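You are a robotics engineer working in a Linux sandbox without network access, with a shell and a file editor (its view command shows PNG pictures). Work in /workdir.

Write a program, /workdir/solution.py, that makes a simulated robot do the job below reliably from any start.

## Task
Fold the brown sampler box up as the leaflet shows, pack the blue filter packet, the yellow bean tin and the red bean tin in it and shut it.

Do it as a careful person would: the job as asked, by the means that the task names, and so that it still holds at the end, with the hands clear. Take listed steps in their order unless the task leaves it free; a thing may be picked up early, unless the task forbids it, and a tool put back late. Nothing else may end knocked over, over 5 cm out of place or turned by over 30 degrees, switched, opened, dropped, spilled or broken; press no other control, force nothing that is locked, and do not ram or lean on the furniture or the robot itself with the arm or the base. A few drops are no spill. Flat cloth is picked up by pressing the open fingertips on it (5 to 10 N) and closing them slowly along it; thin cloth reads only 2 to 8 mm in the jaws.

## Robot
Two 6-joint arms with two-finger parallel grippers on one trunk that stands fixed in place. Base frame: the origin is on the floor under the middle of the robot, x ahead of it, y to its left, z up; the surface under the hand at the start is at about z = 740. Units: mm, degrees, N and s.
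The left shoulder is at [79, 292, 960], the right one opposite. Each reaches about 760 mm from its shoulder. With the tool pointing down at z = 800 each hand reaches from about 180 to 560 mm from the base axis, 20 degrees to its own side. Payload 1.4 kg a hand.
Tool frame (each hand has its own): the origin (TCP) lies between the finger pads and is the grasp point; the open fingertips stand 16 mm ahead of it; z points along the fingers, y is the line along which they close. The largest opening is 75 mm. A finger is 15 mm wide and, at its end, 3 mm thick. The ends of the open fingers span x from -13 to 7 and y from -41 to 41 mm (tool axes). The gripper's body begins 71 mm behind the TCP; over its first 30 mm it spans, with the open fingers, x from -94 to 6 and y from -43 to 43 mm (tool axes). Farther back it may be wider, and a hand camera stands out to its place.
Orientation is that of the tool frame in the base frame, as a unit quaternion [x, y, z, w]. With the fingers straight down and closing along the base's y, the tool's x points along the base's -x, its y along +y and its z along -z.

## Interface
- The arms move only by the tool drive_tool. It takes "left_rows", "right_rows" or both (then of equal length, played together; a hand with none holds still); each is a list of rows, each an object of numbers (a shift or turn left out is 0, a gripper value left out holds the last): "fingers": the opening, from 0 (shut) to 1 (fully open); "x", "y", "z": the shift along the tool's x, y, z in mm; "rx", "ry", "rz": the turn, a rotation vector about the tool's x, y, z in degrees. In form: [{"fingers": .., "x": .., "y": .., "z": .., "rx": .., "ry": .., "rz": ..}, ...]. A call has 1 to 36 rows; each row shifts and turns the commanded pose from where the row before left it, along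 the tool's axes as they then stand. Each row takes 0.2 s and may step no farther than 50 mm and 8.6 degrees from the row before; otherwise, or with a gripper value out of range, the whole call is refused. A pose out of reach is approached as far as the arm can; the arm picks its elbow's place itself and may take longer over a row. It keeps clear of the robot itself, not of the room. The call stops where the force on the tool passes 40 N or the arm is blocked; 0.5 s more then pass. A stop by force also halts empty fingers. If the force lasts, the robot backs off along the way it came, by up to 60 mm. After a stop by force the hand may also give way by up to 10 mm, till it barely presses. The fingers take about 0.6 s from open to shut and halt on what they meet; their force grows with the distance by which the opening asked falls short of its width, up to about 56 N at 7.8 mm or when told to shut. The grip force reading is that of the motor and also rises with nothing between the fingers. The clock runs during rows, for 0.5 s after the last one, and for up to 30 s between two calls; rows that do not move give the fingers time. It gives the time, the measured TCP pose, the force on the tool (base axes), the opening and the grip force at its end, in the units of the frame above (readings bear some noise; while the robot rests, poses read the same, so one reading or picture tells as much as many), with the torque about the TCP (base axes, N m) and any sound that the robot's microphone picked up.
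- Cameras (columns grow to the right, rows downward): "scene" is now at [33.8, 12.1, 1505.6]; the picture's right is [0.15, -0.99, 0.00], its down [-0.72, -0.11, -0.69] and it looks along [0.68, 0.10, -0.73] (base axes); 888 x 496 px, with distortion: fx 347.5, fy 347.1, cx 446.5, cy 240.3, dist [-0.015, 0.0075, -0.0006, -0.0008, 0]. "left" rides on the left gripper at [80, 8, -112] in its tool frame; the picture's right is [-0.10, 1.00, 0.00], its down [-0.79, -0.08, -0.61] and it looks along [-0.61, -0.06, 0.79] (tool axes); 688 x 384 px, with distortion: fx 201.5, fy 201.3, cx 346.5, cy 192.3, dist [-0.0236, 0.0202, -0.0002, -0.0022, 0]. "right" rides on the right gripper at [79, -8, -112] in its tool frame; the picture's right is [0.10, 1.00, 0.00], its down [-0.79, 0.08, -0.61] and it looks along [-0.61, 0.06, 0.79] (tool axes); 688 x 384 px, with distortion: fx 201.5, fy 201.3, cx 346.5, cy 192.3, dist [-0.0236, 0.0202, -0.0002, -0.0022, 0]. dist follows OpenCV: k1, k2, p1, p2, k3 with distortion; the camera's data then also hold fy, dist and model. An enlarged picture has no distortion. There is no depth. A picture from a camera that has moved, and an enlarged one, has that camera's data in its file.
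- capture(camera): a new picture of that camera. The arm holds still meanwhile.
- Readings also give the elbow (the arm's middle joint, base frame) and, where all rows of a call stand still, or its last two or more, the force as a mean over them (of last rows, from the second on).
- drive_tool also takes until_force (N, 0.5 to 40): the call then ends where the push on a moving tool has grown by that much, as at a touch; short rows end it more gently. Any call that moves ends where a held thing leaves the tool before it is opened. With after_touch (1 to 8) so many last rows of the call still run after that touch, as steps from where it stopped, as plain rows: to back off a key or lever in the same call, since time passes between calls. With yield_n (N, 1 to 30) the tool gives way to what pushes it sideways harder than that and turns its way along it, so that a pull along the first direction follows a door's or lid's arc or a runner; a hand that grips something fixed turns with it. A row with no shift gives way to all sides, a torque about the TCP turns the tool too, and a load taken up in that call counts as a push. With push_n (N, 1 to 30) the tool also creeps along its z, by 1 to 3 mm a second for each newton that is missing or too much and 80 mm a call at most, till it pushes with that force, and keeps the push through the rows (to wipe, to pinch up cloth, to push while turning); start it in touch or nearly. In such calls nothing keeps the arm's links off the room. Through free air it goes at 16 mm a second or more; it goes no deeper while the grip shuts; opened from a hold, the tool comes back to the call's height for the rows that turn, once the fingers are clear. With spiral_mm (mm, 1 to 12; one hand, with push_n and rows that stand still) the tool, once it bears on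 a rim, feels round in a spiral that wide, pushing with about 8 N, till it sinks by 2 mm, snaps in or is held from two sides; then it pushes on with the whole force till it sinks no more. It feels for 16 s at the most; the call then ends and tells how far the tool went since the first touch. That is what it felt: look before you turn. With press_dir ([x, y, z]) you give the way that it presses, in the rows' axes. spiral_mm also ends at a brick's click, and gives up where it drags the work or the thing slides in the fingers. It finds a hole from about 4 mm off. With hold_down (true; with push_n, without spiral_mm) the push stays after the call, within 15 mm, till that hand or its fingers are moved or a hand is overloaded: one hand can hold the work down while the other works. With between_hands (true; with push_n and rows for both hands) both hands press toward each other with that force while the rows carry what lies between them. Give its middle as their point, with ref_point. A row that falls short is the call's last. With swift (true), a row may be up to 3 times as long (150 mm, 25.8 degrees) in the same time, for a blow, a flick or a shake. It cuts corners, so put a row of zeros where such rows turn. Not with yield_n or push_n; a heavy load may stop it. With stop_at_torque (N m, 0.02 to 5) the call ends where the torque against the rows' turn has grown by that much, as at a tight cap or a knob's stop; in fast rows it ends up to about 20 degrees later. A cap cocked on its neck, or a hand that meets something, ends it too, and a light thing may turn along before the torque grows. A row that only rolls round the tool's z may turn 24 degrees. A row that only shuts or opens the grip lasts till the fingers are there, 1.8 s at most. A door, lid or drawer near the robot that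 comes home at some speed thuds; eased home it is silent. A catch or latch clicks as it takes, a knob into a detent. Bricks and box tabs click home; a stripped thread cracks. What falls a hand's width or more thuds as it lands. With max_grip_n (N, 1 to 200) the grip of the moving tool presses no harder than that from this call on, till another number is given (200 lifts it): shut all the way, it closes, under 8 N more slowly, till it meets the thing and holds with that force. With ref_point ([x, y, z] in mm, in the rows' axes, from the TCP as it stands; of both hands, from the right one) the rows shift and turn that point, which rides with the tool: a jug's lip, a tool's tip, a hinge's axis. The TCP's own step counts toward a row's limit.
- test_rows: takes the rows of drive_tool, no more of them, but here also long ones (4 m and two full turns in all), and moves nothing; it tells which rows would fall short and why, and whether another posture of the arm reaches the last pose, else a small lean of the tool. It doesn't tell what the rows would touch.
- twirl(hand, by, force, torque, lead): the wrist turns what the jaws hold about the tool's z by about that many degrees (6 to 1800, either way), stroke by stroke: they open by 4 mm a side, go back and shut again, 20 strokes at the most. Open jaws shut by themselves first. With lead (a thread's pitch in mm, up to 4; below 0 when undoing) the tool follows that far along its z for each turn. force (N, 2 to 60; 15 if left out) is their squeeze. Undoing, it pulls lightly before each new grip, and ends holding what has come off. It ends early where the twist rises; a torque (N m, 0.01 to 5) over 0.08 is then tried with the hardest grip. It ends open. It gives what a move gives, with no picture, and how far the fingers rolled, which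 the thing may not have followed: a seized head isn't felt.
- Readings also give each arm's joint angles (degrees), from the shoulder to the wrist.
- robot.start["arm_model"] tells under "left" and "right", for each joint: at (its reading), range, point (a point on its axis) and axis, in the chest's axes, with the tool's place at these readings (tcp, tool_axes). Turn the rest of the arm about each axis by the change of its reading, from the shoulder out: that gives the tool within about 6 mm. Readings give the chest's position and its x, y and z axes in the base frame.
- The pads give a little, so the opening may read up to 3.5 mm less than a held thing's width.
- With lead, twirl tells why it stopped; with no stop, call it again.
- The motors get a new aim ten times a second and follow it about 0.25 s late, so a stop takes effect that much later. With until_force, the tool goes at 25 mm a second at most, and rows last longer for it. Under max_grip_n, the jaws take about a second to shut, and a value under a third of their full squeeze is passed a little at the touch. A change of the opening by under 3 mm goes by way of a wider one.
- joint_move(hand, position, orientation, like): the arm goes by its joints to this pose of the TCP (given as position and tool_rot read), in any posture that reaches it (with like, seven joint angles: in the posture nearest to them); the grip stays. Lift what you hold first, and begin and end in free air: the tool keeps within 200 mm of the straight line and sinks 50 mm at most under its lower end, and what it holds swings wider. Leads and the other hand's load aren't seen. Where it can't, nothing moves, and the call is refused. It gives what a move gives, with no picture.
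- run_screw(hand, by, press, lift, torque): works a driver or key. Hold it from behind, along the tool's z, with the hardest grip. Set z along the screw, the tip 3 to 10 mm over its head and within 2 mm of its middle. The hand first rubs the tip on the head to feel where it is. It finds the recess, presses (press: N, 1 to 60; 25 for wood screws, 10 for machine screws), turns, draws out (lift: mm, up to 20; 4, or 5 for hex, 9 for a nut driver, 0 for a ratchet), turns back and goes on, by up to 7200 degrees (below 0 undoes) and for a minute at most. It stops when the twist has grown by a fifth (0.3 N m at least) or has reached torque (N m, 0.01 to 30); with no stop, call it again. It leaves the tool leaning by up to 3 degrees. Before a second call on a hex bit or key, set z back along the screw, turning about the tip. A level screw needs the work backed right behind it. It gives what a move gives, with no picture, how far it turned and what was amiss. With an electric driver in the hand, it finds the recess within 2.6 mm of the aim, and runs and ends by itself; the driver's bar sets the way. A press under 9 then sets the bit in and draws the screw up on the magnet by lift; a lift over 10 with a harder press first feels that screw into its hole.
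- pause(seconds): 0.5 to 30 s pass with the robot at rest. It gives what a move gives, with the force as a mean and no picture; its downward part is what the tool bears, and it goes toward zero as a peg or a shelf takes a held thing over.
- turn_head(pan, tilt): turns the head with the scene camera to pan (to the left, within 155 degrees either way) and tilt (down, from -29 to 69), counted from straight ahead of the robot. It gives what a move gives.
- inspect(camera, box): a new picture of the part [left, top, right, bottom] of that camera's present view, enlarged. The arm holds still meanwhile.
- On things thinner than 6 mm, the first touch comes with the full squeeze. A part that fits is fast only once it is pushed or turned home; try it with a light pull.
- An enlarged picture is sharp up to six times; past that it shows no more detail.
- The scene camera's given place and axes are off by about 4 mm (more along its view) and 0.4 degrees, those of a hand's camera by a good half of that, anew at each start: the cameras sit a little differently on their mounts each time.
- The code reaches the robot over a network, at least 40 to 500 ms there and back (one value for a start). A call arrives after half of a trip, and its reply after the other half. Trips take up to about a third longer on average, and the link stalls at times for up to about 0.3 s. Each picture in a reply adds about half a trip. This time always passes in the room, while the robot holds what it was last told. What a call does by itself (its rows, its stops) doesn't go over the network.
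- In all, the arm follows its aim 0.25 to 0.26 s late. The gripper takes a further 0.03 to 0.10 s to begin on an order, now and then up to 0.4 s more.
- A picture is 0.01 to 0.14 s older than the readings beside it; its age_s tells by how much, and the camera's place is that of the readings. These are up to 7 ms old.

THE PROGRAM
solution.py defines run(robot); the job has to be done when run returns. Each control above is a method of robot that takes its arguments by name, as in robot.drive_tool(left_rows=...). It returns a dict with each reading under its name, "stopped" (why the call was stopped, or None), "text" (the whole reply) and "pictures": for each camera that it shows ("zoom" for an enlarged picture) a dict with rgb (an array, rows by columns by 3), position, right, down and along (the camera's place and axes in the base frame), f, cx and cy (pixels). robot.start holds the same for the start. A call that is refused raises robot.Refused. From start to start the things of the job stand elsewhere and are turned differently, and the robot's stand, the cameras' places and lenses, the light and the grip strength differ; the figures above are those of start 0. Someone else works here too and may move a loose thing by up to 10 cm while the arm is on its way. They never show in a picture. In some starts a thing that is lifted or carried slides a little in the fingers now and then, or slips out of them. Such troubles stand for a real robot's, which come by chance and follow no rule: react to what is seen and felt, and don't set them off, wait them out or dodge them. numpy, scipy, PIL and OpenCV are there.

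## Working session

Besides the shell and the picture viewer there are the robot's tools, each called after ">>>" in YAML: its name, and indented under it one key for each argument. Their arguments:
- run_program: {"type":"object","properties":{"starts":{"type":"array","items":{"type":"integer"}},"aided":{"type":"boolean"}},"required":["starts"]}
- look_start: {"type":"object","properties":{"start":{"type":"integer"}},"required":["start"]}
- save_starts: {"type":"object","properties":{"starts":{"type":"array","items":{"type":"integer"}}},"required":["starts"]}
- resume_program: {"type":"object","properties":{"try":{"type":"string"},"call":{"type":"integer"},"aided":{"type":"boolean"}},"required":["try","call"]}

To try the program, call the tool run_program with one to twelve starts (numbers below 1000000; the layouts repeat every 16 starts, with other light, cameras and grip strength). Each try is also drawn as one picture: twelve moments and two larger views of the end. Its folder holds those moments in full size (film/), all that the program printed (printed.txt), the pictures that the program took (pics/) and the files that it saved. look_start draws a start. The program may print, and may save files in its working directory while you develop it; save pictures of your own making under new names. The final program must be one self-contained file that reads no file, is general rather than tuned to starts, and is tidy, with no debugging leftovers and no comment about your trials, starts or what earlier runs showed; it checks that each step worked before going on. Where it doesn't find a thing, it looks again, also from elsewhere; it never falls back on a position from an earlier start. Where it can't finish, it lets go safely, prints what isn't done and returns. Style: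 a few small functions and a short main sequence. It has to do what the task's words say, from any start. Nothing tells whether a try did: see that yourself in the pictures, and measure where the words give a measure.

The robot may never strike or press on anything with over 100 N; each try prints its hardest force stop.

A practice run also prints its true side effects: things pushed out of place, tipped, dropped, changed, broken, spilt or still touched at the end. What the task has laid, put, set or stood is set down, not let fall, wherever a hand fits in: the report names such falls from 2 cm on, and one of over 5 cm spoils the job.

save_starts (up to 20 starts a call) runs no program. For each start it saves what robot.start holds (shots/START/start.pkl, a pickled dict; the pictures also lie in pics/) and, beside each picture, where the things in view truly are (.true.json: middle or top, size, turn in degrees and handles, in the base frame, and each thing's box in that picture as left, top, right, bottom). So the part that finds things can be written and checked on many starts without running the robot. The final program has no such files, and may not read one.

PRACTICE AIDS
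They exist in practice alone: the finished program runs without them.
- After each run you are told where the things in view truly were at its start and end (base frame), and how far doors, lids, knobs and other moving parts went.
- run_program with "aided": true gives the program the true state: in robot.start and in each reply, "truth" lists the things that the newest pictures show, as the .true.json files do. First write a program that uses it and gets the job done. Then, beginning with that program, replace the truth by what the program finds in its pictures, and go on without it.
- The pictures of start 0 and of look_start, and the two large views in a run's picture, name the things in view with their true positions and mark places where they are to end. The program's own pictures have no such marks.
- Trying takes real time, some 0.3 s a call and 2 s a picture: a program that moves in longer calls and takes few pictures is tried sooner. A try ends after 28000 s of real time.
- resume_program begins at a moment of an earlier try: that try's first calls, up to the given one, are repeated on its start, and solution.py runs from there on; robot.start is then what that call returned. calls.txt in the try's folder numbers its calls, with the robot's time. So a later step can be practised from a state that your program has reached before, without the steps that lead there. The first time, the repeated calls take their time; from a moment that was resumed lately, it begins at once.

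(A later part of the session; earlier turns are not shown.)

```bash
cd /workdir; cut -c1-170 $(ls -d runs/* | tail -1)/log.txt | grep -v -e press -e squeeze
```

```text
49 TRY pinch rs
56 roll v 64.2 r tip [-95.  -26.6  13.5] e [ 7.6  3.4 -5.2] 2.2 F [ 4  3 20] w 45.7 g 0.1 
59    SEE  rs=8.5 | [-5.2  0.1  1. ] 0 0
59 TRY pinch rs
66 roll v 60.8! r tip [-103.8  -30.7   21.5] e [0. 0. 0.] 0.0 F [-4 -2  1] w 48.3 g 0.2 stopped in row 6 (right hand): the force on the tool passed 
69    SEE  rs=25.0 | [ 5.  -0.7  2. ] -1 0
69 TRY bend rs
69 choice 5.0 1 -30
72 grip r tip [-104.4  -24.7   14.8] e [10.9  5.3  7.1] 3.3 F [-3 -2 10] w 18.4 g 20.3 
73 raise r tip [-81.6 -28.8  37.7] e [4.9 1.2 0.8] 1.7 F [-3 -1  2] w 2.4 g 21.6 
74 clamp r tip [-81.1 -29.1  38. ] e [5.4 0.9 1.1] 1.6 F [-2  0  1] w 2.4 g 22.2 
75 slide r tip [-134.4   -7.5   38.4] e [4.1 3.2 1.5] 1.7 F [ 3  1 -1] w 2.4 g 21.5 
76 over r tip [-57.7 -28.   23.3] e [1.5 2.  4.2] 1.5 F [-2  0  7] w 2.8 g 51.5 
77    SEE  ls=1.1 rbe=-10.9 rfe=-10.8 rs=142.8 | [2. 3. 2.] 0 0
80 slide r tip [-73.1 -41.   36.6] e [2.4 1.6 0.8] 0.8 F [-2 -1  0] w 2.1 g 52.3 
82    SEE  fw=0.9 ls=1.0 rbe=-9.6 rfe=-9.4 rs=86.9 | [2. 1. 2.] 0 0
82 MARK rs t 154 real 126
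82 TRY pinch ls
91 roll v 65.8 r tip [101.1 -58.9  16.8] e [-2.7  1.1 -1.2] 0.8 F [-4  1 26] w 62.9 g 7.6 
94    SEE  lfe=0.9 llw=0.7 ls=15.9 rbe=-9.6 rfe=-9.4 rs=86.7 | [3. 0. 1.] 0 0
94 TRY pinch ls
103 roll v 60.0 r tip [ 97.1 -58.5  17.2] e [-1.8  1.5 -3.6] 0.7 F [ 1  1 20] w 47.9 g 8.0 
106    SEE  lfe=0.8 llw=0.7 ls=31.3 rbe=-9.6 rs=86.1 | [-10.  -1.   1.] 0 0
106 TRY bend ls
106 choice 7.991927619814447 1 0
109 grip r tip [112.  -59.2  19.3] e [-0.6  0.8 10.1] 1.0 F [ 6  0 10] w 13.6 g 22.5 
110 raise r tip [ 81.9 -58.4  33.7] e [-4.6  1.6  0.3] 1.5 F [ 4 -1  0] w 2.6 g 25.5 
111 clamp r tip [ 81.2 -58.6  33.3] e [-5.3  1.4 -0.1] 1.2 F [-4 -2  1] w 2.3 g 52.0 
112 over r tip [ 69.7 -58.1  28.6] e [ 7.5  1.9 11.4] 2.6 F [2 1 7] w 4.0 g 52.2 
113    SEE  bw=0.7 fw=-0.9 lbe=-7.6 lfe=-7.5 llw=0.7 ls=141.7 rbe=-9.6 rfe=-9.4 rs=86.0 | [10.  2.  4.] -1 1
117    SEE  lbe=-11.5 lfe=-11.3 llw=0.7 ls=87.6 rbe=-9.6 rfe=-9.3 rs=86.0 | [6. 6. 2.] -1 0
117 MARK ls t 231 real 251
117 TRY pinch iw
124 roll v 67.0 r tip [  0.7 166.4  18.4] e [ 0.7 -2.2 -4.3] 0.9 F [ 0 -1 21] w 52.4 g 0.2 
127    SEE  lbe=-11.5 lfe=-11.3 ls=83.6 rbe=-9.6 rfe=-9.3 rs=86.0 wt=4.9 | [1. 0. 2.] 0 0
127 TRY pinch iw
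134 roll v 65.0 r tip [ -0.9 163.9  22.5] e [-0.9 -0.1 -3.7] 0.2 F [-2 -1 20] w 57.5 g 5.1 
137    SEE  iw=3.1 lbe=-11.5 lfe=-11.3 ls=80.9 rbe=-9.5 rfe=-9.3 rs=86.0 wt=11.5 | [ 0.1 -8.   2. ] 0 0
137 MARK iw t 269 real 317
145 hold r tip [  2.4 -30.1   0.6] e [ 2.4 -0.1 -0. ] 0.6 F [ 3 -1 18] w 0.1 g 35.5 
145 EAR left 1 1 -33.89421853377081
146 LIMIT left -33.4
147 LIMIT left -33.9
148 turn l tip [48.2 78.   6.4] e [-2.2 15.6 -8.6] 24.0 F [-3  1  1] w 0.0 g 40.2 
149    SEE  iw=3.1 lbe=-11.3 lfe=-11.8 ls=72.7 rbe=-9.5 rfe=-9.3 rs=86.0 wt=11.5 | [1. 1. 1.] 0 0
150 LIMIT left -28.6
152    SEE  iw=3.1 lbe=-11.3 lfe=-11.8 ls=72.7 rbe=-9.5 rfe=-9.3 rs=86.0 wt=11.5 | [1. 1. 1.] 0 0
152 EAR left -1 1 49.32952806830576
152 LIMIT left -28.6
156 turn! l tip [-73.9 116.9  31.8] e [0. 0. 0.] 0.0 F [0 0 3] w 0.0 g 0.2 stopped in row 12 (left hand): the force on the tool passed 
157    SEE  bw=0.8 fw=-3.9 iw=3.1 lbe=-11.2 lfe=-11.7 ls=76.3 rbe=-9.5 rfe=7.8 rs=120.9 wt=8.6 | [ 3.1 -5.9  3. ] 0 1
160    SEE  fw=-0.8 iw=3.1 lbe=-11.2 lfe=-11.6 ls=76.3 rbe=-9.5 rfe=1.6 rs=86.9 wt=9.8 | [ 30.4 -22.5   2. ] -7 0
160 MARK ears t 322 real 395
162 LIMIT left -58.4
163 start l tip [-19.1 238.8  -1.3] e [-19.1  22.3  -8.3] 61.1 F [-11  13  32] w 0.0 g 0.1 
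163 LIMIT left -56.4
164 under! l tip [-23.8 234.3  -3.1] e [0. 0. 0.] 0.0 F [-1 -2  0] w 0.0 g 0.1 stopped in row 3 (left hand): the force on the tool passed i
165    SEE  iw=3.1 lbe=-11.2 lfe=-11.6 ls=76.3 rbe=-9.5 rfe=1.6 rs=86.9 wt=9.8 | [ 0.1 -1.   1. ] 0 0
165 LIMIT left -38.1
166 open l tip [ -7.3 106.7  27.5] e [ -7.3  13.6 -25. ] 32.1 F [ 1 -1 -1] w 49.8 g 0.1 
167    SEE  fw=1.4 iw=4.5 lbe=-11.2 lfe=-11.6 ls=76.3 rbe=-9.5 rfe=1.6 rs=86.4 wt=13.6 | [  3.8 -77.2   2. ] 0 0
167 LIMIT left -29.1
168 up l tip [-5.9 92.3 31.5] e [ -5.9  13.2 -21. ] 29.6 F [-3  2  2] w 49.8 g 0.2 
169    SEE  fw=1.2 iw=6.1 lbe=-11.1 lfe=-11.6 ls=76.3 rbe=-9.5 rfe=1.6 rs=85.8 wt=16.2 | [  4.5 -89.2   2. ] 0 0
169 LIMIT left -29.5
170 half l tip [-6.5 90.8 30.6] e [ -6.5  20.  -12. ] 30.0 F [-4  3  1] w 49.8 g 0.1 
171    SEE  fw=0.9 iw=5.1 lbe=-11.1 lfe=-11.6 ls=76.3 rbe=-9.5 rfe=1.6 rs=85.7 wt=14.6 | [  4.6 -90.2   1. ] 0 0
171 LIMIT left -27.5
172 down l tip [-4.6 93.8 24.8] e [-4.6 19.3 -2.2] 25.1 F [-5  5  1] w 38.0 g 0.0 
173    SEE  fw=0.9 iw=5.1 lbe=-11.1 lfe=-11.6 ls=76.3 rbe=-9.5 rfe=1.6 rs=85.7 wt=14.6 | [  4.6 -90.2   1. ] 0 0
173 LIMIT left -24.9
174 near l tip [ -5.5 105.6  21. ] e [-5.5 19.1 -5. ] 26.3 F [ 4 -4 -1] w 13.8 g 0.1 
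175    SEE  fw=0.7 iw=5.0 lbe=-11.1 lfe=-11.6 ls=76.3 rbe=-9.5 rfe=1.6 rs=85.7 wt=14.4 | [  4.6 -90.2   1. ] 0 0
175 LIMIT left -25.1
176 LIMIT left -25.1
177 click l tip [ -4.7 107.7  22. ] e [-4.7 19.7 -4. ] 26.6 F [ 1 -1  1] w 0.0 g 34.1 
178    SEE  fw=0.7 iw=5.0 lbe=-11.1 lfe=-11.6 ls=76.3 rbe=-9.5 rfe=1.6 rs=85.7 wt=14.4 | [  4.6 -90.2   1. ] 0 0
178 LIMIT left -25.1
180    SEE  fw=0.7 iw=5.0 lbe=-11.1 lfe=-11.6 ls=76.3 rbe=-9.5 rfe=1.6 rs=85.7 wt=14.4 | [  4.6 -90.2   1. ] 0 0
180 MARK front t 347 real 441
```

```bash
cd /workdir && ls && cat lib0.py && cat vis0.py
```

```text
build.py
core0.py
core1.py
e1.py
e10.py
e11.py
e2.py
e3.py
e4.py
e5.py
e6.py
e7.py
e8.py
e9.py
lib0.py
pics
runs
shots
solution.py
start0
tmp
vis0.py
import numpy as np, cv2, json, pickle
from scipy.spatial.transform import Rotation as Rot, Slerp
np.set_printoptions(precision=1, suppress=True, linewidth=200)
def pose_of(r, h):
    return np.array(r[h+"_position"], float), Rot.from_quat(r[h+"_tool_rot"])
def rows_between(a, b, n=None, step=30, turn=8):
    (p0,R0),(p1,R1)=a,b
    ang=np.degrees((R0.inv()*R1).magnitude())
    if n is None: n=int(max(1,np.ceil(np.linalg.norm(p1-p0)/step),np.ceil(ang/turn)))
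    rv=(R0.inv()*R1).as_rotvec()/n
    rows=[];R=R0
    for i in range(n):
        d=R.inv().apply((p1-p0)/n); w=np.degrees(rv)
        rows.append(dict(x=d[0],y=d[1],z=d[2],rx=w[0],ry=w[1],rz=w[2])); R=R*Rot.from_rotvec(rv)
    return [{k:float(v) for k,v in r.items()} for r in rows]
def frame(z,x):
    z=np.array(z,float);z/=np.linalg.norm(z);x=np.array(x,float);x-=z*(x@z);x/=np.linalg.norm(x)
    return Rot.from_matrix(np.column_stack([x,np.cross(z,x),z]))
def proj(pic,P):
    d=np.asarray(P)-pic['position'];z=d@pic['along']
    return np.stack([d@pic['right']/z*pic['f']+pic['cx'],d@pic['down']/z*pic['f']+pic['cy']],-1)

SIDE={"left":1,"right":-1}
R0=np.array([[0,0,1],[0,1,0],[-1,0,0.]])
LO=np.array([-148,-88,2,-88,2,-118.]);HI=np.array([173,118,175,88,178,118.])
def rx(a): c,s=np.cos(a),np.sin(a); return np.array([[1,0,0],[0,c,-s],[0,s,c]])
def ry(a): c,s=np.cos(a),np.sin(a); return np.array([[c,0,s],[0,1,0],[-s,0,c]])
def rz(a): c,s=np.cos(a),np.sin(a); return np.array([[c,-s,0],[s,c,0],[0,0,1]])
def fk(h,q,full=False):
    s=SIDE[h];q=np.radians(q)
    A=rz(-s*q[0]);p0=np.array([60,300*s,960.]);p1=p0+A@[20,0,0]
    A1=A@ry(q[1]);p2=p1+A1@[0,0,264]
    A2=A1@ry(q[2]-np.pi/2);p3=p2+A2@[245,0,60]
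    A3=A2@ry(q[3]);p4=p3+A3@[74,0,0]
    A4=A3@rz(s*(q[4]-np.pi/2));A5=A4@rx(-s*q[5])
    p=p4+A5@[166.3,0,-44]
    if full: return [p0,p1,p2,p3,p4,p],[A,A1,A2,A3,A4,A5]
    return p,A5@R0
def ik(h,p,R):
    s=SIDE[h];W=p+R@[-44,0,-166.3]-[60,300*s,960]
    phi=np.arctan2(W[1],W[0]);L=rz(-phi)@R@R0.T
    a=np.arcsin(np.clip(L[1,0],-1,1));th=np.arctan2(-L[2,0],L[0,0])
    B=(ry(th)@rz(a)).T@L;b=np.arctan2(B[2,1],B[1,1])
    r=np.hypot(W[0],W[1])-20-74*np.cos(th);z=W[2]+74*np.sin(th)
    d=np.hypot(r,z);l2=np.hypot(245,60)
    c=(d*d-264**2-l2**2)/(2*264*l2)
    if abs(c)>1: return None
    e=np.arccos(c);q1=np.arctan2(r,z)-np.arctan2(l2*np.sin(e),264+l2*np.cos(e));q2=e+np.arctan2(60,245)
    q=np.degrees([-s*phi,q1,q2,th-q1-q2+np.pi/2,s*a+np.pi/2,-s*b]);q[3]=(q[3]+180)%360-180
    return q
def margin(h,p,R):
    q=ik(h,p,R)
    if q is None: return -99
    return min((q-LO).min(),(HI-q).min(),q[2]-25)
def joints(r,h): return np.delete(r[h+"_joint angles"],2)
from lib0 import *
from scipy.optimize import least_squares
from scipy.ndimage import map_coordinates, gaussian_filter
HALF=[(0,201.4),(30,201.4),(31.5,204.2),(63,204.2),(64.7,201.4),(81,201.4),(83.5,144.5),(87.6,144.5),(89.8,147.3),(128,147.3),(137.7,127.5),(137.7,88.2),(139.4,88.2),(139.4,-88.2),(137.7,-88.2),(137.7,-127.5),(128,-147.3),(89.8,-147.3),(86.5,-144.6),(82.7,-144.6),(82.7,-150.6),(91,-152.3),(99.7,-158),(108.7,-168),(117.7,-182),(126.7,-199.6),(126.7,-292),(82.7,-309.3),(82.7,-316.5),(77,-316.5),(65.5,-360.6),(0,-360.6)]
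OUT=np.array(HALF+[(-x,y) for x,y in HALF[-2:0:-1]],float)
def outline_samples(step=5):
    P=[];N=[]
    for a,b in zip(OUT,np.roll(OUT,-1,0)):
        L=np.linalg.norm(b-a)
        if L<9: continue
        t=(b-a)/L
        for s in np.linspace(3,L-3,max(2,int(L/step))): P.append(a+t*s);N.append([-t[1],t[0]])
    return np.c_[P,np.full(len(P),2.8)],np.c_[N,np.zeros(len(N))]
def project(pic,Pc):
    x=Pc[...,0]/Pc[...,2];y=Pc[...,1]/Pc[...,2]
    if "dist" in pic:
        k1,k2,p1,p2,k3=pic["dist"];r2=np.minimum(x*x+y*y,9);g=1+k1*r2+k2*r2*r2+k3*r2**3
        x,y=x*g+2*p1*x*y+p2*(r2+2*x*x),y*g+p1*(r2+2*y*y)+2*p2*x*y
    return np.stack([x*pic["f"]+pic["cx"],y*pic.get("fy",pic["f"])+pic["cy"]],-1)
def T_(R,p):
    T=np.eye(4);T[:3,:3]=R;T[:3,3]=p;return T
def cam_T(pic):
    R=np.column_stack([pic["right"],pic["down"],pic["along"]]);u,_,v=np.linalg.svd(R);return T_(u@v,pic["position"])
def ap(T,P): return np.asarray(P)@T[:3,:3].T+T[:3,3]
inv=np.linalg.inv
def twist(v): return T_(Rot.from_rotvec(np.radians(v[3:])).as_matrix(),v[:3])
PIV={"back wall":(0,-91.5),"front wall":(0,91.5),"inner wall":(0,151.5),"left back ear":(113.7,-88.2),"left front ear":(113.7,88.2),"left side":(86.5,0),"lid":(0,-144.5),"right back ear":(-113.7,-88.2),"right front ear":(-113.7,88.2),"right lid wing":(-82,-231.4),"left lid wing":(82,-231.4),"right side":(-86.5,0),"wall top":(0,144.5),"lid flap":(0,-316.5)}
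def true_box(truth):
    A=[];B=[]
    for t in truth:
        n=t["name"][18:]
        if t["name"]=="brown sampler box": A.append((0,0));B.append(t["centre"][:2])
        elif n in PIV: A.append(PIV[n]);B.append(t["pivot"][:2])
    A=np.array(A,float);B=np.array(B,float);a=A-A.mean(0);b=B-B.mean(0)
    psi=np.arctan2((a[:,0]*b[:,1]-a[:,1]*b[:,0]).sum(),(a*b).sum());R=rz(psi)
    return T_(R,np.r_[B.mean(0)-R[:2,:2]@A.mean(0),740])
def fit_outline(pic,C,draw=None):
    """C: box->camera"""
    rgb=pic["rgb"].astype(float);H,W=rgb.shape[:2]
    P,N=outline_samples()
    lg=np.log(gaussian_filter(rgb,(.6,.6,0))+8)
    def samp(uv,im=lg): return np.stack([map_coordinates(im[...,c],[uv[...,1],uv[...,0]],order=1,mode='nearest') for c in range(3)],-1)
    for reach in (22,14,8,4,3):
        Pc=ap(C,P);uv=project(pic,Pc);n=project(pic,ap(C,P+N))-uv;tt=project(pic,ap(C,P+N[:,[1,0,2]]*[1,-1,0]))-uv
        nn=tt[:,::-1]*[1,-1];nn/=np.linalg.norm(nn,axis=1)[:,None];nn*=np.sign((nn*n).sum(1))[:,None]
        ok=(Pc[:,2]>30)&(uv>5).all(1)&(uv[:,0]<W-5)&(uv[:,1]<H-5)&(np.abs(Pc[:,0])<2*Pc[:,2])
        s=np.arange(-reach-3,reach+3.1,.5)
        v=samp(uv[:,None]+s[None,:,None]*nn[:,None],gaussian_filter(rgb,(.5,.5,0)))
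        l=np.log(v+8);red=l[...,0]-l[...,2];gr=l[...,0]-l[...,1]
        g=v[...,1]+v[...,2]
        k=3
        step=(g[:,:-2*k]-g[:,2*k:])/(g[:,:-2*k]+g[:,2*k:]+10)
        i=np.arange(len(s))[k:-k];inn=np.clip(i-5,0,len(s)-1);out=np.clip(i+5,0,len(s)-1)
        good=(red[:,inn]>0.25)&(gr[:,out]>gr[:,inn]+0.04)
        sc=np.where(good,step,0)
        j=sc.argmax(1);best=sc.max(1);ok&=(best>0.08)
        # half-level crossing
        d=np.zeros(len(P))
        for m in np.where(ok)[0]:
            a=j[m]+k;lo=max(a-4,0);hi=min(a+4,len(s)-1);w=np.maximum(g[m,lo:hi]-g[m,lo+1:hi+1],0)**2
            d[m]=(w*(s[lo:hi]+.25)).sum()/max(w.sum(),1e-9)
        tgt=uv+d[:,None]*nn
        def res(x): return ((project(pic,ap(C@twist(x),P[ok]))-tgt[ok])*nn[ok]).sum(1)
        r=least_squares(res,np.zeros(6),loss='cauchy',f_scale=max(.5,reach/8));C=C@twist(r.x)
    e=np.abs(res(np.zeros(6)));
    if draw:
        im=cv2.resize(pic["rgb"][...,::-1],None,fx=2,fy=2)
        for p,o in zip(project(pic,ap(C,P)),ok):
            if np.isfinite(p).all() and np.abs(p).max()<5000: cv2.circle(im,tuple(((p+.25)*2).round().astype(int)),1,(0,255,0) if o else (0,0,255),-1)
        cv2.imwrite(draw,im)
    J=r.jac;cov=inv(J.T@J+1e-9*np.eye(6))*.25
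    return C,int((e<1).sum()),np.median(e),cov
```

```bash
cd /workdir && cat core1.py && cat build.py && cat e11.py
```

```text
from vis0 import *
import time
from types import SimpleNamespace
STIFF=np.array([350,350,400,15,15,12.])
SIG=np.r_[1,1.5,1.5,3,2,2, 15,15,15, 2.3,2.3,2.3,.25,.25,.25]
def axes(h,q):
    P,A=fk(h,q,True);s=SIDE[h]
    return P,A,[np.array([0,0,-s]),A[0][:,1],A[0][:,1],A[0][:,1],s*A[3][:,2],-s*A[4][:,0]]
def grav(h,q):
    P,A,ax=axes(h,q)
    com=[(1.5,(P[1]+P[2])/2,1),(1.0,(P[2]+P[3])/2,2),(.45,P[4],3),(.4,P[4]+A[4]@[30,0,0],4),(.65,P[4]+A[5]@[80,0,-10],5)]
    org=[P[0],P[1],P[2],P[3],P[4],P[4]]
    return np.array([sum(m*9.81*np.cross((c-org[j])/1000,[0,0,-1])@ax[j] for m,c,k in com if k>=j) for j in range(6)])
def jac(h,q):
    P,A,ax=axes(h,q);org=[P[0],P[1],P[2],P[3],P[4],P[4]]
    return np.array([np.r_[np.cross(a,(P[5]-o)/1000),a] for a,o in zip(ax,org)]).T
def Tr(r,h): return T_(Rot.from_quat(r[h+"_tool_rot"]).as_matrix(),r[h+"_position"])
def true_pose(h,x,q,g=None):
    p,R=fk(h,q+x[:6]+.065*(grav(h,q) if g is None else g));return T_(R,p+x[6:9])
def interp(A,B,n):
    rv=Rot.from_matrix(A[:3,:3].T@B[:3,:3]).as_rotvec()
    return [T_(A[:3,:3]@Rot.from_rotvec(rv*t).as_matrix(),A[:3,3]*(1-t)+B[:3,3]*t) for t in np.arange(1,n+1)/n]
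def dist(A,B): return np.linalg.norm(A[:3,3]-B[:3,3]),np.degrees(Rot.from_matrix(A[:3,:3].T@B[:3,:3]).magnitude())
def tool(tip,z,x,at=(0,0,16)):
    R=frame(z,x).as_matrix();return T_(R,np.asarray(tip,float)-R@at)
def up(T,dz): return T_(T[:3,:3],T[:3,3]+[0,0,dz])
def W(T,F=(0,0,0),at=(0,0,16),w=None):
    F=np.array(F,float);return SimpleNamespace(T=T,w=w,F=F if len(F)==6 else np.r_[F,np.cross(T[:3,:3]@at,F)/1000])
def command(h,x,T,F=np.zeros(6)):
    q=ik(h,T[:3,3]-x[6:9],T[:3,:3])
    if q is None: raise ValueError("out of reach %s %s"%(h,T[:3,3]))
    tau=jac(h,q).T@F
    q=q-x[:6]-.065*(grav(h,q)-tau)+np.degrees(tau/STIFF)
    p,R=fk(h,np.clip(q,LO+1.5,HI-1.5));return T_(R,p),q
def within(h,x,T):
    tip=ap(T,[0,0,16]);out=tip-[60,300*SIDE[h],0];ax=np.cross([0,0,-1],out);ax/=np.linalg.norm(ax)
    for a in range(0,70):
        R=Rot.from_rotvec(ax*np.radians(a)).as_matrix()@T[:3,:3];U=T_(R,tip-R@[0,0,16])
        q=ik(h,U[:3,3]-x[6:9],R)
        if q is not None and q[2]-x[2]>28 and q[3]-x[3]<86: return U
    return T
def angles(r): return {"".join(w[0] for w in t["name"][18:].split())+("f" if "flap" in t["name"] else ""):t["now"] for t in r["truth"] if "now" in t}
class Bot:
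    def __init__(s,robot,state=None):
        s.robot=robot;s.n=0;s.f=open("log.txt","w");s.states={};s.goal={};s.ang={};s.rec=[];s.t0=time.time()
        if state: s.__dict__.update(state);s.r=robot.start if "left_position" in robot.start else state["r"];return
        r=s.r=robot.start
        s.cmd={h:Tr(r,h) for h in SIDE};s.x={h:np.zeros(15) for h in SIDE}
        s.mount={h:inv(Tr(r,h))@cam_T(r["pictures"][h]) for h in SIDE};s.B=np.eye(4)
    def log(s,*a): print(s.n,*a,file=s.f,flush=True)
    def call(s,name,**kw):
        r=getattr(s.robot,name)(**kw);s.n+=1
        if "left_position" in r: s.r={k:v for k,v in r.items() if k!="pictures"}
        s.last=r;return r
    def mark(s,name):
        s.states[name]=pickle.loads(pickle.dumps({k:v for k,v in s.__dict__.items() if k not in("robot","f","states","last","rec","t0")}))
        pickle.dump(s.states,open("states.pkl","wb"));s.log("MARK",name,"t %.0f real %.0f"%(s.r["t"],time.time()-s.t0))
    def now(s,h):
        T=Tr(s.r,h);q=ik(h,T[:3,3],T[:3,:3]);F=np.r_[s.r[h+"_ft_force"],s.r[h+"_torque"]]
        return true_pose(h,s.x[h],q,grav(h,q)+(jac(h,q).T@F if np.linalg.norm(F[:3])>5 else 0))
    def aim(s,h): return s.goal.get(h) or W(true_pose(h,s.x[h],ik(h,s.cmd[h][:3,3],s.cmd[h][:3,:3])))
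    def say(s,h,tag):
        T=s.now(h);Bi=inv(s.B);G=s.aim(h).T;r=s.r
        s.log(tag,h[0],"tip",ap(Bi@T,[0,0,16]),"e",Bi[:3,:3]@(ap(T,[0,0,16])-ap(G,[0,0,16])),"%.1f"%dist(T,G)[1],"F",(Bi[:3,:3]@r[h+"_ft_force"]).round().astype(int),"w",r[h+"_grip_width"],"g",r[h+"_grip_force"],(r["stopped"] or "")[:60])
    def go(s,step=30,turn=8,tag="",**kw):
        rows={}
        for h in SIDE:
            way=kw.pop(h,None)
            if way is None: continue
            if not isinstance(way,list): way=[way]
            A=s.aim(h);rr=[];worst=99
            for Bp in way:
                if isinstance(Bp,np.ndarray): Bp=W(Bp)
                if not isinstance(Bp,SimpleNamespace): Bp=W(A.T,A.F,w=Bp)
                d,a=dist(A.T,Bp.T);n=int(max(1,np.ceil(d/step),np.ceil(a/turn),np.abs(A.F-Bp.F)[:3].max()/5));k=len(rr)
                for i,T in enumerate(interp(A.T,Bp.T,n)):
                    C,q=command(h,s.x[h],within(h,s.x[h],T),A.F+(Bp.F-A.F)*(i+1)/n);worst=min(worst,(q-LO).min(),(HI-q).min());d,a=dist(s.cmd[h],C)
                    for C in interp(s.cmd[h],C,int(max(d/49,a/8.5)/(3 if kw.get("swift") else 1))+1):
                        D=inv(s.cmd[h])@C;s.cmd[h]=C
                        rr.append(dict(zip(("x","y","z","rx","ry","rz"),map(float,np.r_[D[:3,3],np.degrees(Rot.from_matrix(D[:3,:3]).as_rotvec())]))))
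                if Bp.w is not None: rr[k]["fingers"]=float(np.clip(Bp.w/75,0,1))
                A=Bp
            if worst<1: s.log("LIMIT",h,"%.1f"%worst)
            rows[h]=rr;s.goal[h]=A
        n=max(map(len,rows.values()))
        for h in rows: rows[h]+=[{}]*(n-len(rows[h]))
        for i in range(0,n,36):
            r=s.call("drive_tool",**{h+"_rows":v[i:i+36] for h,v in rows.items()},**kw)
            odd=[l[:200] for l in r["text"].split("\n") if not l.startswith(("t:","left_","right_","chest","head pan","left joints allow","right joints allow","stop"))]
            if odd: s.log("   TEXT",odd)
            if r["stopped"] or "out of reach" in r["text"]:
                for h in rows: s.cmd[h]=Tr(r,h);s.goal[h]=W(s.now(h))
                tag+="!";break
        if tag:
            for h in rows: s.say(h,tag)
        return r
    def jump(s,h,T,tag=""):
        T=within(h,s.x[h],T);C,q=command(h,s.x[h],T)
        r=s.call("joint_move",hand=h,position=list(map(float,C[:3,3])),orientation=list(map(float,Rot.from_matrix(C[:3,:3]).as_quat())),like=list(map(float,np.insert(q,2,0))))
        s.cmd[h]=C;s.goal[h]=W(T)
        if tag or r["stopped"]: s.say(h,tag)
    def travel(s,h,T,z=120,tag=""):
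        A=s.aim(h).T;dz=740+z-ap(A,[0,0,16])[2]
        if dz>5: s.go(**{h:up(A,dz)})
        s.jump(h,up(T,max(0,740+z-ap(T,[0,0,16])[2])),tag)
    def tell(s,r,tag=""):
        if "truth" in r:
            ang=angles(r);s.ang.update(ang)
            b=[t for t in r["truth"] if t["name"]=="brown sampler box"]
            s.log("   SEE",tag," ".join("%s=%.1f"%kv for kv in sorted(ang.items()) if abs(kv[1])>.6),"| %s %.0f %s"%(ap(inv(s.B),b[0]["centre"]),(b[0]["yaw"]-np.degrees(np.arctan2(s.B[1,0],s.B[0,0])))%360-180,b[0]["tilt"]) if b else "")
def peek(b,h,tag="",box=[130,70,560,312],track=False):
    r=b.call("inspect",camera=h,box=box);b.tell(r,tag)
    t=[t for t in r["truth"] if t["name"]=="brown sampler box"]
    if t and track: b.B=T_(rz(np.radians(t[0]["yaw"]-180)),np.r_[t[0]["centre"][:2],740])
    return r
def park(h): return tool([250,480*SIDE[h],990],[0,0,-1],[-1,0,0])
def crease(b,x,y,az): return b.B@T_(rz(np.radians(az)),[x,y,0])
def hand(K,xs,P,roll,s=0,depth=0,lean=0):
    r=np.radians(roll);out=np.array([np.cos(r),0,np.sin(r)]);z=np.array([np.sin(r),0,-np.cos(r)])
    R=np.column_stack([[0,xs,0],xs*out,z])@ry(np.radians(lean))
    return K@T_(R,np.array([P[0],0,P[1]])-s*out+depth*z-R@[0,0,16])
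def room(b,h,T):
    try: q=command(h,b.x[h],T)[1]
    except ValueError: return -99
    return min((q-LO).min(),(HI-q).min(),q[2]-25)
def edge(L,a): a=np.radians(a);return np.array([L*np.cos(a),L*np.sin(a)+1.4])
def span(L,u,D,r):
    r=np.radians(r);p=np.array([u-D*np.sin(r),1.4+D*np.cos(r)]);d=p@[np.cos(r),np.sin(r)]
    return -d+np.sqrt(d*d-p@p+L*L)
def land(b,h,T):
    for dz in (-3,-5,-7,-9,-11):
        b.go(**{h:up(T,dz)},step=4)
        if b.r[h+"_ft_force"][2]>5: break
    return up(T,b.now(h)[2,3]-T[2,3])
def best_side(b,h,K,rolls=(0,35)):
    return max((1,-1),key=lambda xs:min(margin(h,T[:3,3],T[:3,:3]) for T in [within(h,b.x[h],hand(K,xs,(10,0),r)) for r in rolls])-.01*abs(ik(h,*(lambda T:(T[:3,3],T[:3,:3]))(within(h,b.x[h],hand(K,xs,(10,0),0))))[5]))
def pinch(b,h,K,L,xs,a0,grip=8,first=12,press=18,roll=38,turn=8,gap=7,push=False,swift=False,split=1):
    e=edge(L,a0);w=75;T=hand(K,xs,(e[0]+gap,0),-2.2,w/2)
    b.travel(h,T,70)
    b.go(**{h:[W(up(T,e[1]+25),w=w),up(T,7)]},max_grip_n=200.)
    T=land(b,h,T)
    b.go(**{h:W(T,(0,0,-press))},tag="press")
    b.go(**{h:L-8},max_grip_n=float(first),tag="squeeze")
    w=b.r[h+"_grip_width"];at=np.array([0,-xs*(w/2+2),16]);P=ap(inv(K)@b.now(h),at)[[0,2]]
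    u=e[0]-w-2;D=max(0,e[1]-2.5);way=[]
    for r in np.linspace(0,roll,int(np.ceil(roll/turn))+1)[1:]:
        v=span(L,u,D,r);way.append(W(hand(K,xs,P,r,-v/2-1),(0,0,-press),at))
    n=int(np.ceil(len(way)/split))
    for i in range(0,len(way),n):
        kw=dict(swift=True) if swift else {}
        if push: kw=dict(push_n=float(press-3),press_dir=list(map(float,b.cmd[h][:3,:3].T@[0,0,-1])))
        r=b.go(**{h:way[i:i+n]},max_grip_n=float(grip),turn=turn+.4,tag="roll v %.1f"%v,**kw)
        if r["stopped"]: break
    if r["stopped"]: b.go(**{h:[75,up(b.aim(h).T,10)]},max_grip_n=200.)
    else: b.go(**{h:[W(hand(K,xs,P,roll,-v/2),(0,0,-8),at,w=75),hand(K,xs,P+[-4,8],roll,-39),hand(K,xs,P+[-4,14],15,-39)]},max_grip_n=200.)
    b.go(**{h:up(b.aim(h).T,50)})
    return peek(b,h,track=True)
def clamp(b,h,K,L,xs,a0,D=24,lean=0):
    tilt=float(np.clip(70-a0,-20,15))
    def width(a): m=np.radians(90-tilt-a);return D*np.tan(m)+2.8/np.cos(m)
    def pose(a,depth=None): return hand(K,xs,edge(L,a),-tilt,width(a)/2,depth or D,lean)
    D=min(D,(edge(L,a0)[1]-4)/np.cos(np.radians(tilt)))
    b.travel(h,pose(a0),80)
    b.go(**{h:[W(pose(a0,-8),w=abs(width(a0))+24),pose(a0)]},max_grip_n=200.)
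    b.go(**{h:0},max_grip_n=25.,tag="grip")
    b.go(**{h:[up(pose(a),2) for a in np.linspace(a0,90-tilt,4)[1:]]+[hand(K,xs,edge(L,90)+[0,3],0,0,D,lean)]},step=8,tag="raise")
    b.go(**{h:0},max_grip_n=200.,tag="clamp")
    return D
def slide(b,h,goal):
    T=b.aim(h).T;way=[B@inv(b.B)@T for B in interp(b.B,goal,int(max(dist(b.B,goal)[0]/15,dist(b.B,goal)[1]/3))+1)]
    b.go(**{h:way},step=40,tag="slide");b.B=goal
def bend(b,h,K,L,xs,a0,goal=147,where=None,back=None,M=.17,dwell=18):
    k=inv(b.B)@K;where=b.B if where is None else where;K1=where@k
    def score(x,l): return min([room(b,h,hand(K1,x,edge(L,a),a-90,0,22,l)) for a in (90,120,goal)]+[room(b,h,hand(K,x,edge(L,a),-t,0,22,l)) for a,t in ((a0,15),(90,0))]+[8])-.1*abs(l)
    m,xs,lean=max((score(x,l),x,l) for x in (1,-1) for l in range(-35,16,5));b.log("choice",m,xs,lean)
    D=clamp(b,h,K,L,xs,a0,24,lean)
    if where is not b.B: slide(b,h,where)
    way=[W(hand(K1,xs,edge(L,a),a-90,0,D,lean),np.r_[0,0,-1.5,-M*K1[:3,1]]) for a in np.linspace(90,goal,9)[1:]]
    b.go(**{h:way},tag="over");peek(b,h)
    b.call("pause",seconds=dwell)
    b.go(**{h:[hand(K1,xs,edge(L,a)+[0,2*(a<95)],a-90,0,D,lean) for a in np.linspace(goal,88,6)[1:]]})
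    if back is not None: slide(b,h,back)
    b.go(**{h:[20,20,up(b.aim(h).T,50)]});return peek(b,h,track=True)
def placed(P,at,psi): R=rz(np.radians(psi));return T_(R,np.r_[at,740]-R@[*P,0])
def loosen(b,h,name,to=21):
    for i in range(5):
        a=b.ang.get(name,0)+(b.ang.get("wt",0) if name=="iw" else 0)
        if a>to: break
        act(b,h,name,pinch,grip=12,press=22,roll=30 if a<3 else 38)
def fold(b,h,name,goal=147,**kw):
    loosen(b,h,name);act(b,h,name,bend,goal,**kw);b.mark(name)
def ear(b,h,sx,sy,goal=128,dwell=10,tilt=33):
    t=np.radians(tilt)
    def pose(e,z,rho=42):
        e=np.radians(e);d=np.array([-sx*np.sin(e),sy*np.cos(e),0])
        return b.B@tool(np.array([sx*86.5,sy*88.2,z])+d*rho,[0,-sy*np.sin(t),-np.cos(t)],[sx,0,0],(3,0,16))
    way=[pose(e,z) for e,z in ((-55,38),(-10,38),(25,32),(60,22),(90,15),(110,15),(goal,15))]
    b.log("EAR",h,sx,sy,min(room(b,h,T) for T in way))
    b.travel(h,way[0],100)
    b.go(**{h:[W(up(way[0],30),w=0),way[0]]})
    b.go(**{h:way[1:]},step=12,tag="turn");peek(b,h)
    b.call("pause",seconds=dwell)
    b.go(**{h:[way[-2],way[-3],pose(60,22),pose(55,80)]},step=15);return peek(b,h,track=True)
def hold(b,h,P,az,tilt=35,press=20):
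    a,t=np.radians([az,tilt]);z=np.array([np.cos(a)*np.sin(t),np.sin(a)*np.sin(t),-np.cos(t)]);c=np.array([-np.sin(a),np.cos(a),0])
    T=max((b.B@tool([*P,4.],z,s*c) for s in (1,-1)),key=lambda T:room(b,h,T))
    b.travel(h,T,110);b.go(**{h:[W(up(T,50),w=0),up(T,7)]},max_grip_n=200.)
    T=land(b,h,T);b.go(**{h:W(T,(0,0,-press))},tag="hold")
def unhold(b,h): T=b.aim(h).T;b.go(**{h:[T,up(T,100)]})
def front(b,h="left"):
    K=crease(b,0,91.5,90)
    xs=max((1,-1),key=lambda x:min(room(b,h,hand(K,x,P,-t)) for P,t in (((125,5),55),((4,30),55),((4,30),0))))
    def pose(u,z,t,w,cmd=True): return W(hand(K,xs,(u,z),-t,w/2),w=w if cmd else None)
    b.travel(h,pose(125,7,55,0).T,90)
    b.go(**{h:[pose(125,40,55,0),pose(125,7,55,0)]},max_grip_n=200.,tag="start")
    b.go(**{h:[pose(95,7,55,0),pose(70,24,55,0),pose(48,32,55,0)]},step=8,tag="under");peek(b,h)
    b.go(**{h:[pose(48-4*i,32,55,6.25*i) for i in range(1,9)]},step=8,tag="open");peek(b,h)
    b.go(**{h:[pose(2,32,55,50)]},step=5,tag="up");peek(b,h)
    b.go(**{h:[pose(2,32,t,50,False) for t in (45,35,25)]},tag="half");peek(b,h)
    b.go(**{h:[pose(2,z,t,w) for z,t,w in ((31,17,46),(29,8,42),(27,0,38))]},tag="down");peek(b,h)
    b.go(**{h:[pose(2,26,0,w) for w in np.linspace(38,14,7)[1:]]},tag="near");peek(b,h)
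    b.go(**{h:W(pose(1.4,26,0,9.8).T,w=0)},max_grip_n=25.);b.go(**{h:[0,0,0]},tag="click");peek(b,h)
    b.go(**{h:[30,30,up(b.aim(h).T,70)]},max_grip_n=200.);peek(b,h,track=True)
PAN=dict(rs=(-86.5,-30,180,53),ls=(86.5,-60,0,53),rlw=(-82,-245,180,44.7),llw=(82,-245,0,44.7),lff=(0,-316.5,-90,44.1),iw=(0,148,90,53.4))
HOME=T_(rz(0),[385,-115,740])
def act(b,h,name,fn,*a,**kw):
    x,y,az,L=PAN[name];K=crease(b,x,y,az);b.log("TRY",fn.__name__,name)
    fn(b,h,K,L,best_side(b,h,K),b.ang.get(name,0)+(b.ang.get('wt',0) if name=='iw' else 0),*a,**kw);return b.ang.get(name,0)
import sys,re,pickle,base64,zlib
# usage: build.py exp.py [run mark]
src=""
for f in ("lib0.py","vis0.py","core1.py",sys.argv[1]):
    src+=re.sub(r"^from (lib0|vis0|core0|core1) import \*\n","",open(f).read(),flags=re.M)+"\n"
st=None
if len(sys.argv)>2:
    st=pickle.load(open(f"runs/{sys.argv[2]}/states.pkl","rb"))[sys.argv[3]];print("resume",sys.argv[2],"call",st["n"])
src+="import base64,zlib\nSTATE=pickle.loads(zlib.decompress(base64.b64decode(%r)))\n"%base64.b64encode(zlib.compress(pickle.dumps(st)))
open("solution.py","w").write(src)
def run(robot):
    b=Bot(robot,STATE);h="right";b.go(right=75)
    fold(b,h,"rs",where=placed((-86.5,-30),(290,-130),-15),back=HOME)
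    fold(b,h,"ls")
    loosen(b,"right","iw",14);b.mark("iw")
    hold(b,"right",(0,-30),90)
    ear(b,"left",1,1)
    ear(b,"left",-1,1);b.mark("ears")
    front(b);b.mark("front")
```

```bash
cd /workdir && ls runs | tail -5; ls runs/028_start6; ls runs/028_start6/film; ls tmp | head -80; cat core0.py | sed -n 1,200p | grep -n "def " ; cat e1.py
```

```text
024_start6
025_start6
026_start6
027_start6
028_start6
calls.txt
film
film.png
log.txt
pics
printed.txt
solution.py
states.pkl
00_73s.png
01_85s.png
02_96s.png
03_109s.png
04_123s.png
05_156s.png
06_188s.png
07_227s.png
08_252s.png
09_281s.png
10_319s.png
11_348s.png
005_start0.pkl
005_start4.pkl
a.png
b.png
fit0.png
fit1.png
fit10.png
fit11.png
fit12.png
fit13.png
fit14.png
fit15.png
fit16.png
fit17.png
fit18.png
fit19.png
fit2.png
fit20.png
fit21.png
fit22.png
fit23.png
fit24.png
fit25.png
fit26.png
fit27.png
fit28.png
fit29.png
fit3.png
fit30.png
fit31.png
fit32.png
fit33.png
fit34.png
fit35.png
fit36.png
fit37.png
fit38.png
fit39.png
fit4.png
fit40.png
fit5.png
fit6.png
fit7.png
fit8.png
fit9.png
geo.py
k.py
kin0.py
mont.py
mosaic_raw.png
reach.py
reach2.py
t1.py
t2.py
t3.py
t4.py
top.py
3:def axes(h,q):
6:def grav(h,q):
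11:def Tr(r,h): return T_(Rot.from_quat(r[h+"_tool_rot"]).as_matrix(),r[h+"_position"])
13:def true_pose(h,x,q,g=None):
15:def read_pose(h,x,T):
21:def fit_arm(h,views,x0=np.zeros(15)):
23:    def res(x):
31:def interp(A,B,n):
34:def dist(A,B): return np.linalg.norm(A[:3,3]-B[:3,3]),np.degrees(Rot.from_matrix(A[:3,:3].T@B[:3,:3]).magnitude())
35:def tool(tip,z,x,at=(0,0,16)):
38:    def __init__(s,robot,state=None):
44:    def log(s,*a): print(s.n,*a,file=s.f,flush=True)
45:    def call(s,name,**kw):
49:    def mark(s,name):
52:    def now(s,h): return true_pose(h,s.x[h],ik(h,Tr(s.r,h)[:3,3],Tr(s.r,h)[:3,:3]))
53:    def aim(s,h): return true_pose(h,s.x[h],ik(h,s.cmd[h][:3,3],s.cmd[h][:3,:3]))
54:    def move(s,step=30,turn=8,fingers={},tag="",**kw):
84:    def look(s,P=(0,0,20),w=420,tag=""):
88:    def tell(s,r,tag=""):
93:def park(h): return tool([250,480*SIDE[h],990],[0,0,-1],[-1,0,0])
94:def calibrate(b,h,n=10):
108:def dirv(az,tilt):
110:def hv(az): return dirv(az,90)
111:def bt(b,tip,z,x,at=(0,0,16)): return b.B@tool(tip,z,x,at)
112:def peek(b,h,tag="",box=[200,90,490,252]):
114:def spy(b,h,P,w=110,tag=""):
119:def pinch_pose(b,org,o,u,z,roll,lean,w,xs,F=None):
128:def jac(h,q):
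132:def W(T,F=(0,0,0),at=(0,0,16),w=None):
134:def command(h,x,T,F):
140:def go(s,step=30,turn=8,tag="",quiet=False,**kw):
174:def now(s,h):
178:def pinch(b,org,o,u,z,roll,lean,w,xs,press=0,cmd=None):
181:def retruth(b,r):
184:def angles(r): return {"".join(w[0] for w in t["name"][18:].split())+("f" if "flap" in t["name"] else ""):t["now"] for t in r["truth"] if "now" in t}
185:def clamp_pose(b,org,o,a,r,xs,lean=0,press=0,cmd=None,off=0):
191:def crease(b,x,y,az): return b.B@T_(rz(np.radians(az)),[x,y,0])
192:def hand(K,xs,P,roll,s=0,depth=0):
195:def up(T,dz): return T_(T[:3,:3],T[:3,3]+[0,0,dz])
196:def edge(L,a): a=np.radians(a);return np.array([L*np.cos(a),L*np.sin(a)+1.4])
197:def land(b,h,T):
def run(robot):
    b=Bot(robot)
    b.move(left=park("left"),right=park("right"),step=40)
    tr=robot.start["truth"];c=true_box(tr)[:3,3]
    b.call("turn_head",pan=float(np.degrees(np.arctan2(c[1]-30,c[0]))),tilt=62.)
    r=b.call("capture",camera="scene");b.scene={k:v for k,v in r["pictures"]["scene"].items() if k!="rgb"}
    b.B=true_box(tr+r["truth"])
    for h in SIDE:
        b.call("inspect",camera=h,box=[260,130,430,225])
    b.move(fingers={"left":0,"right":0})
    for h in SIDE:
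        calibrate(b,h);b.move(**{h:park(h)},step=40)
    b.mark("cal")
```

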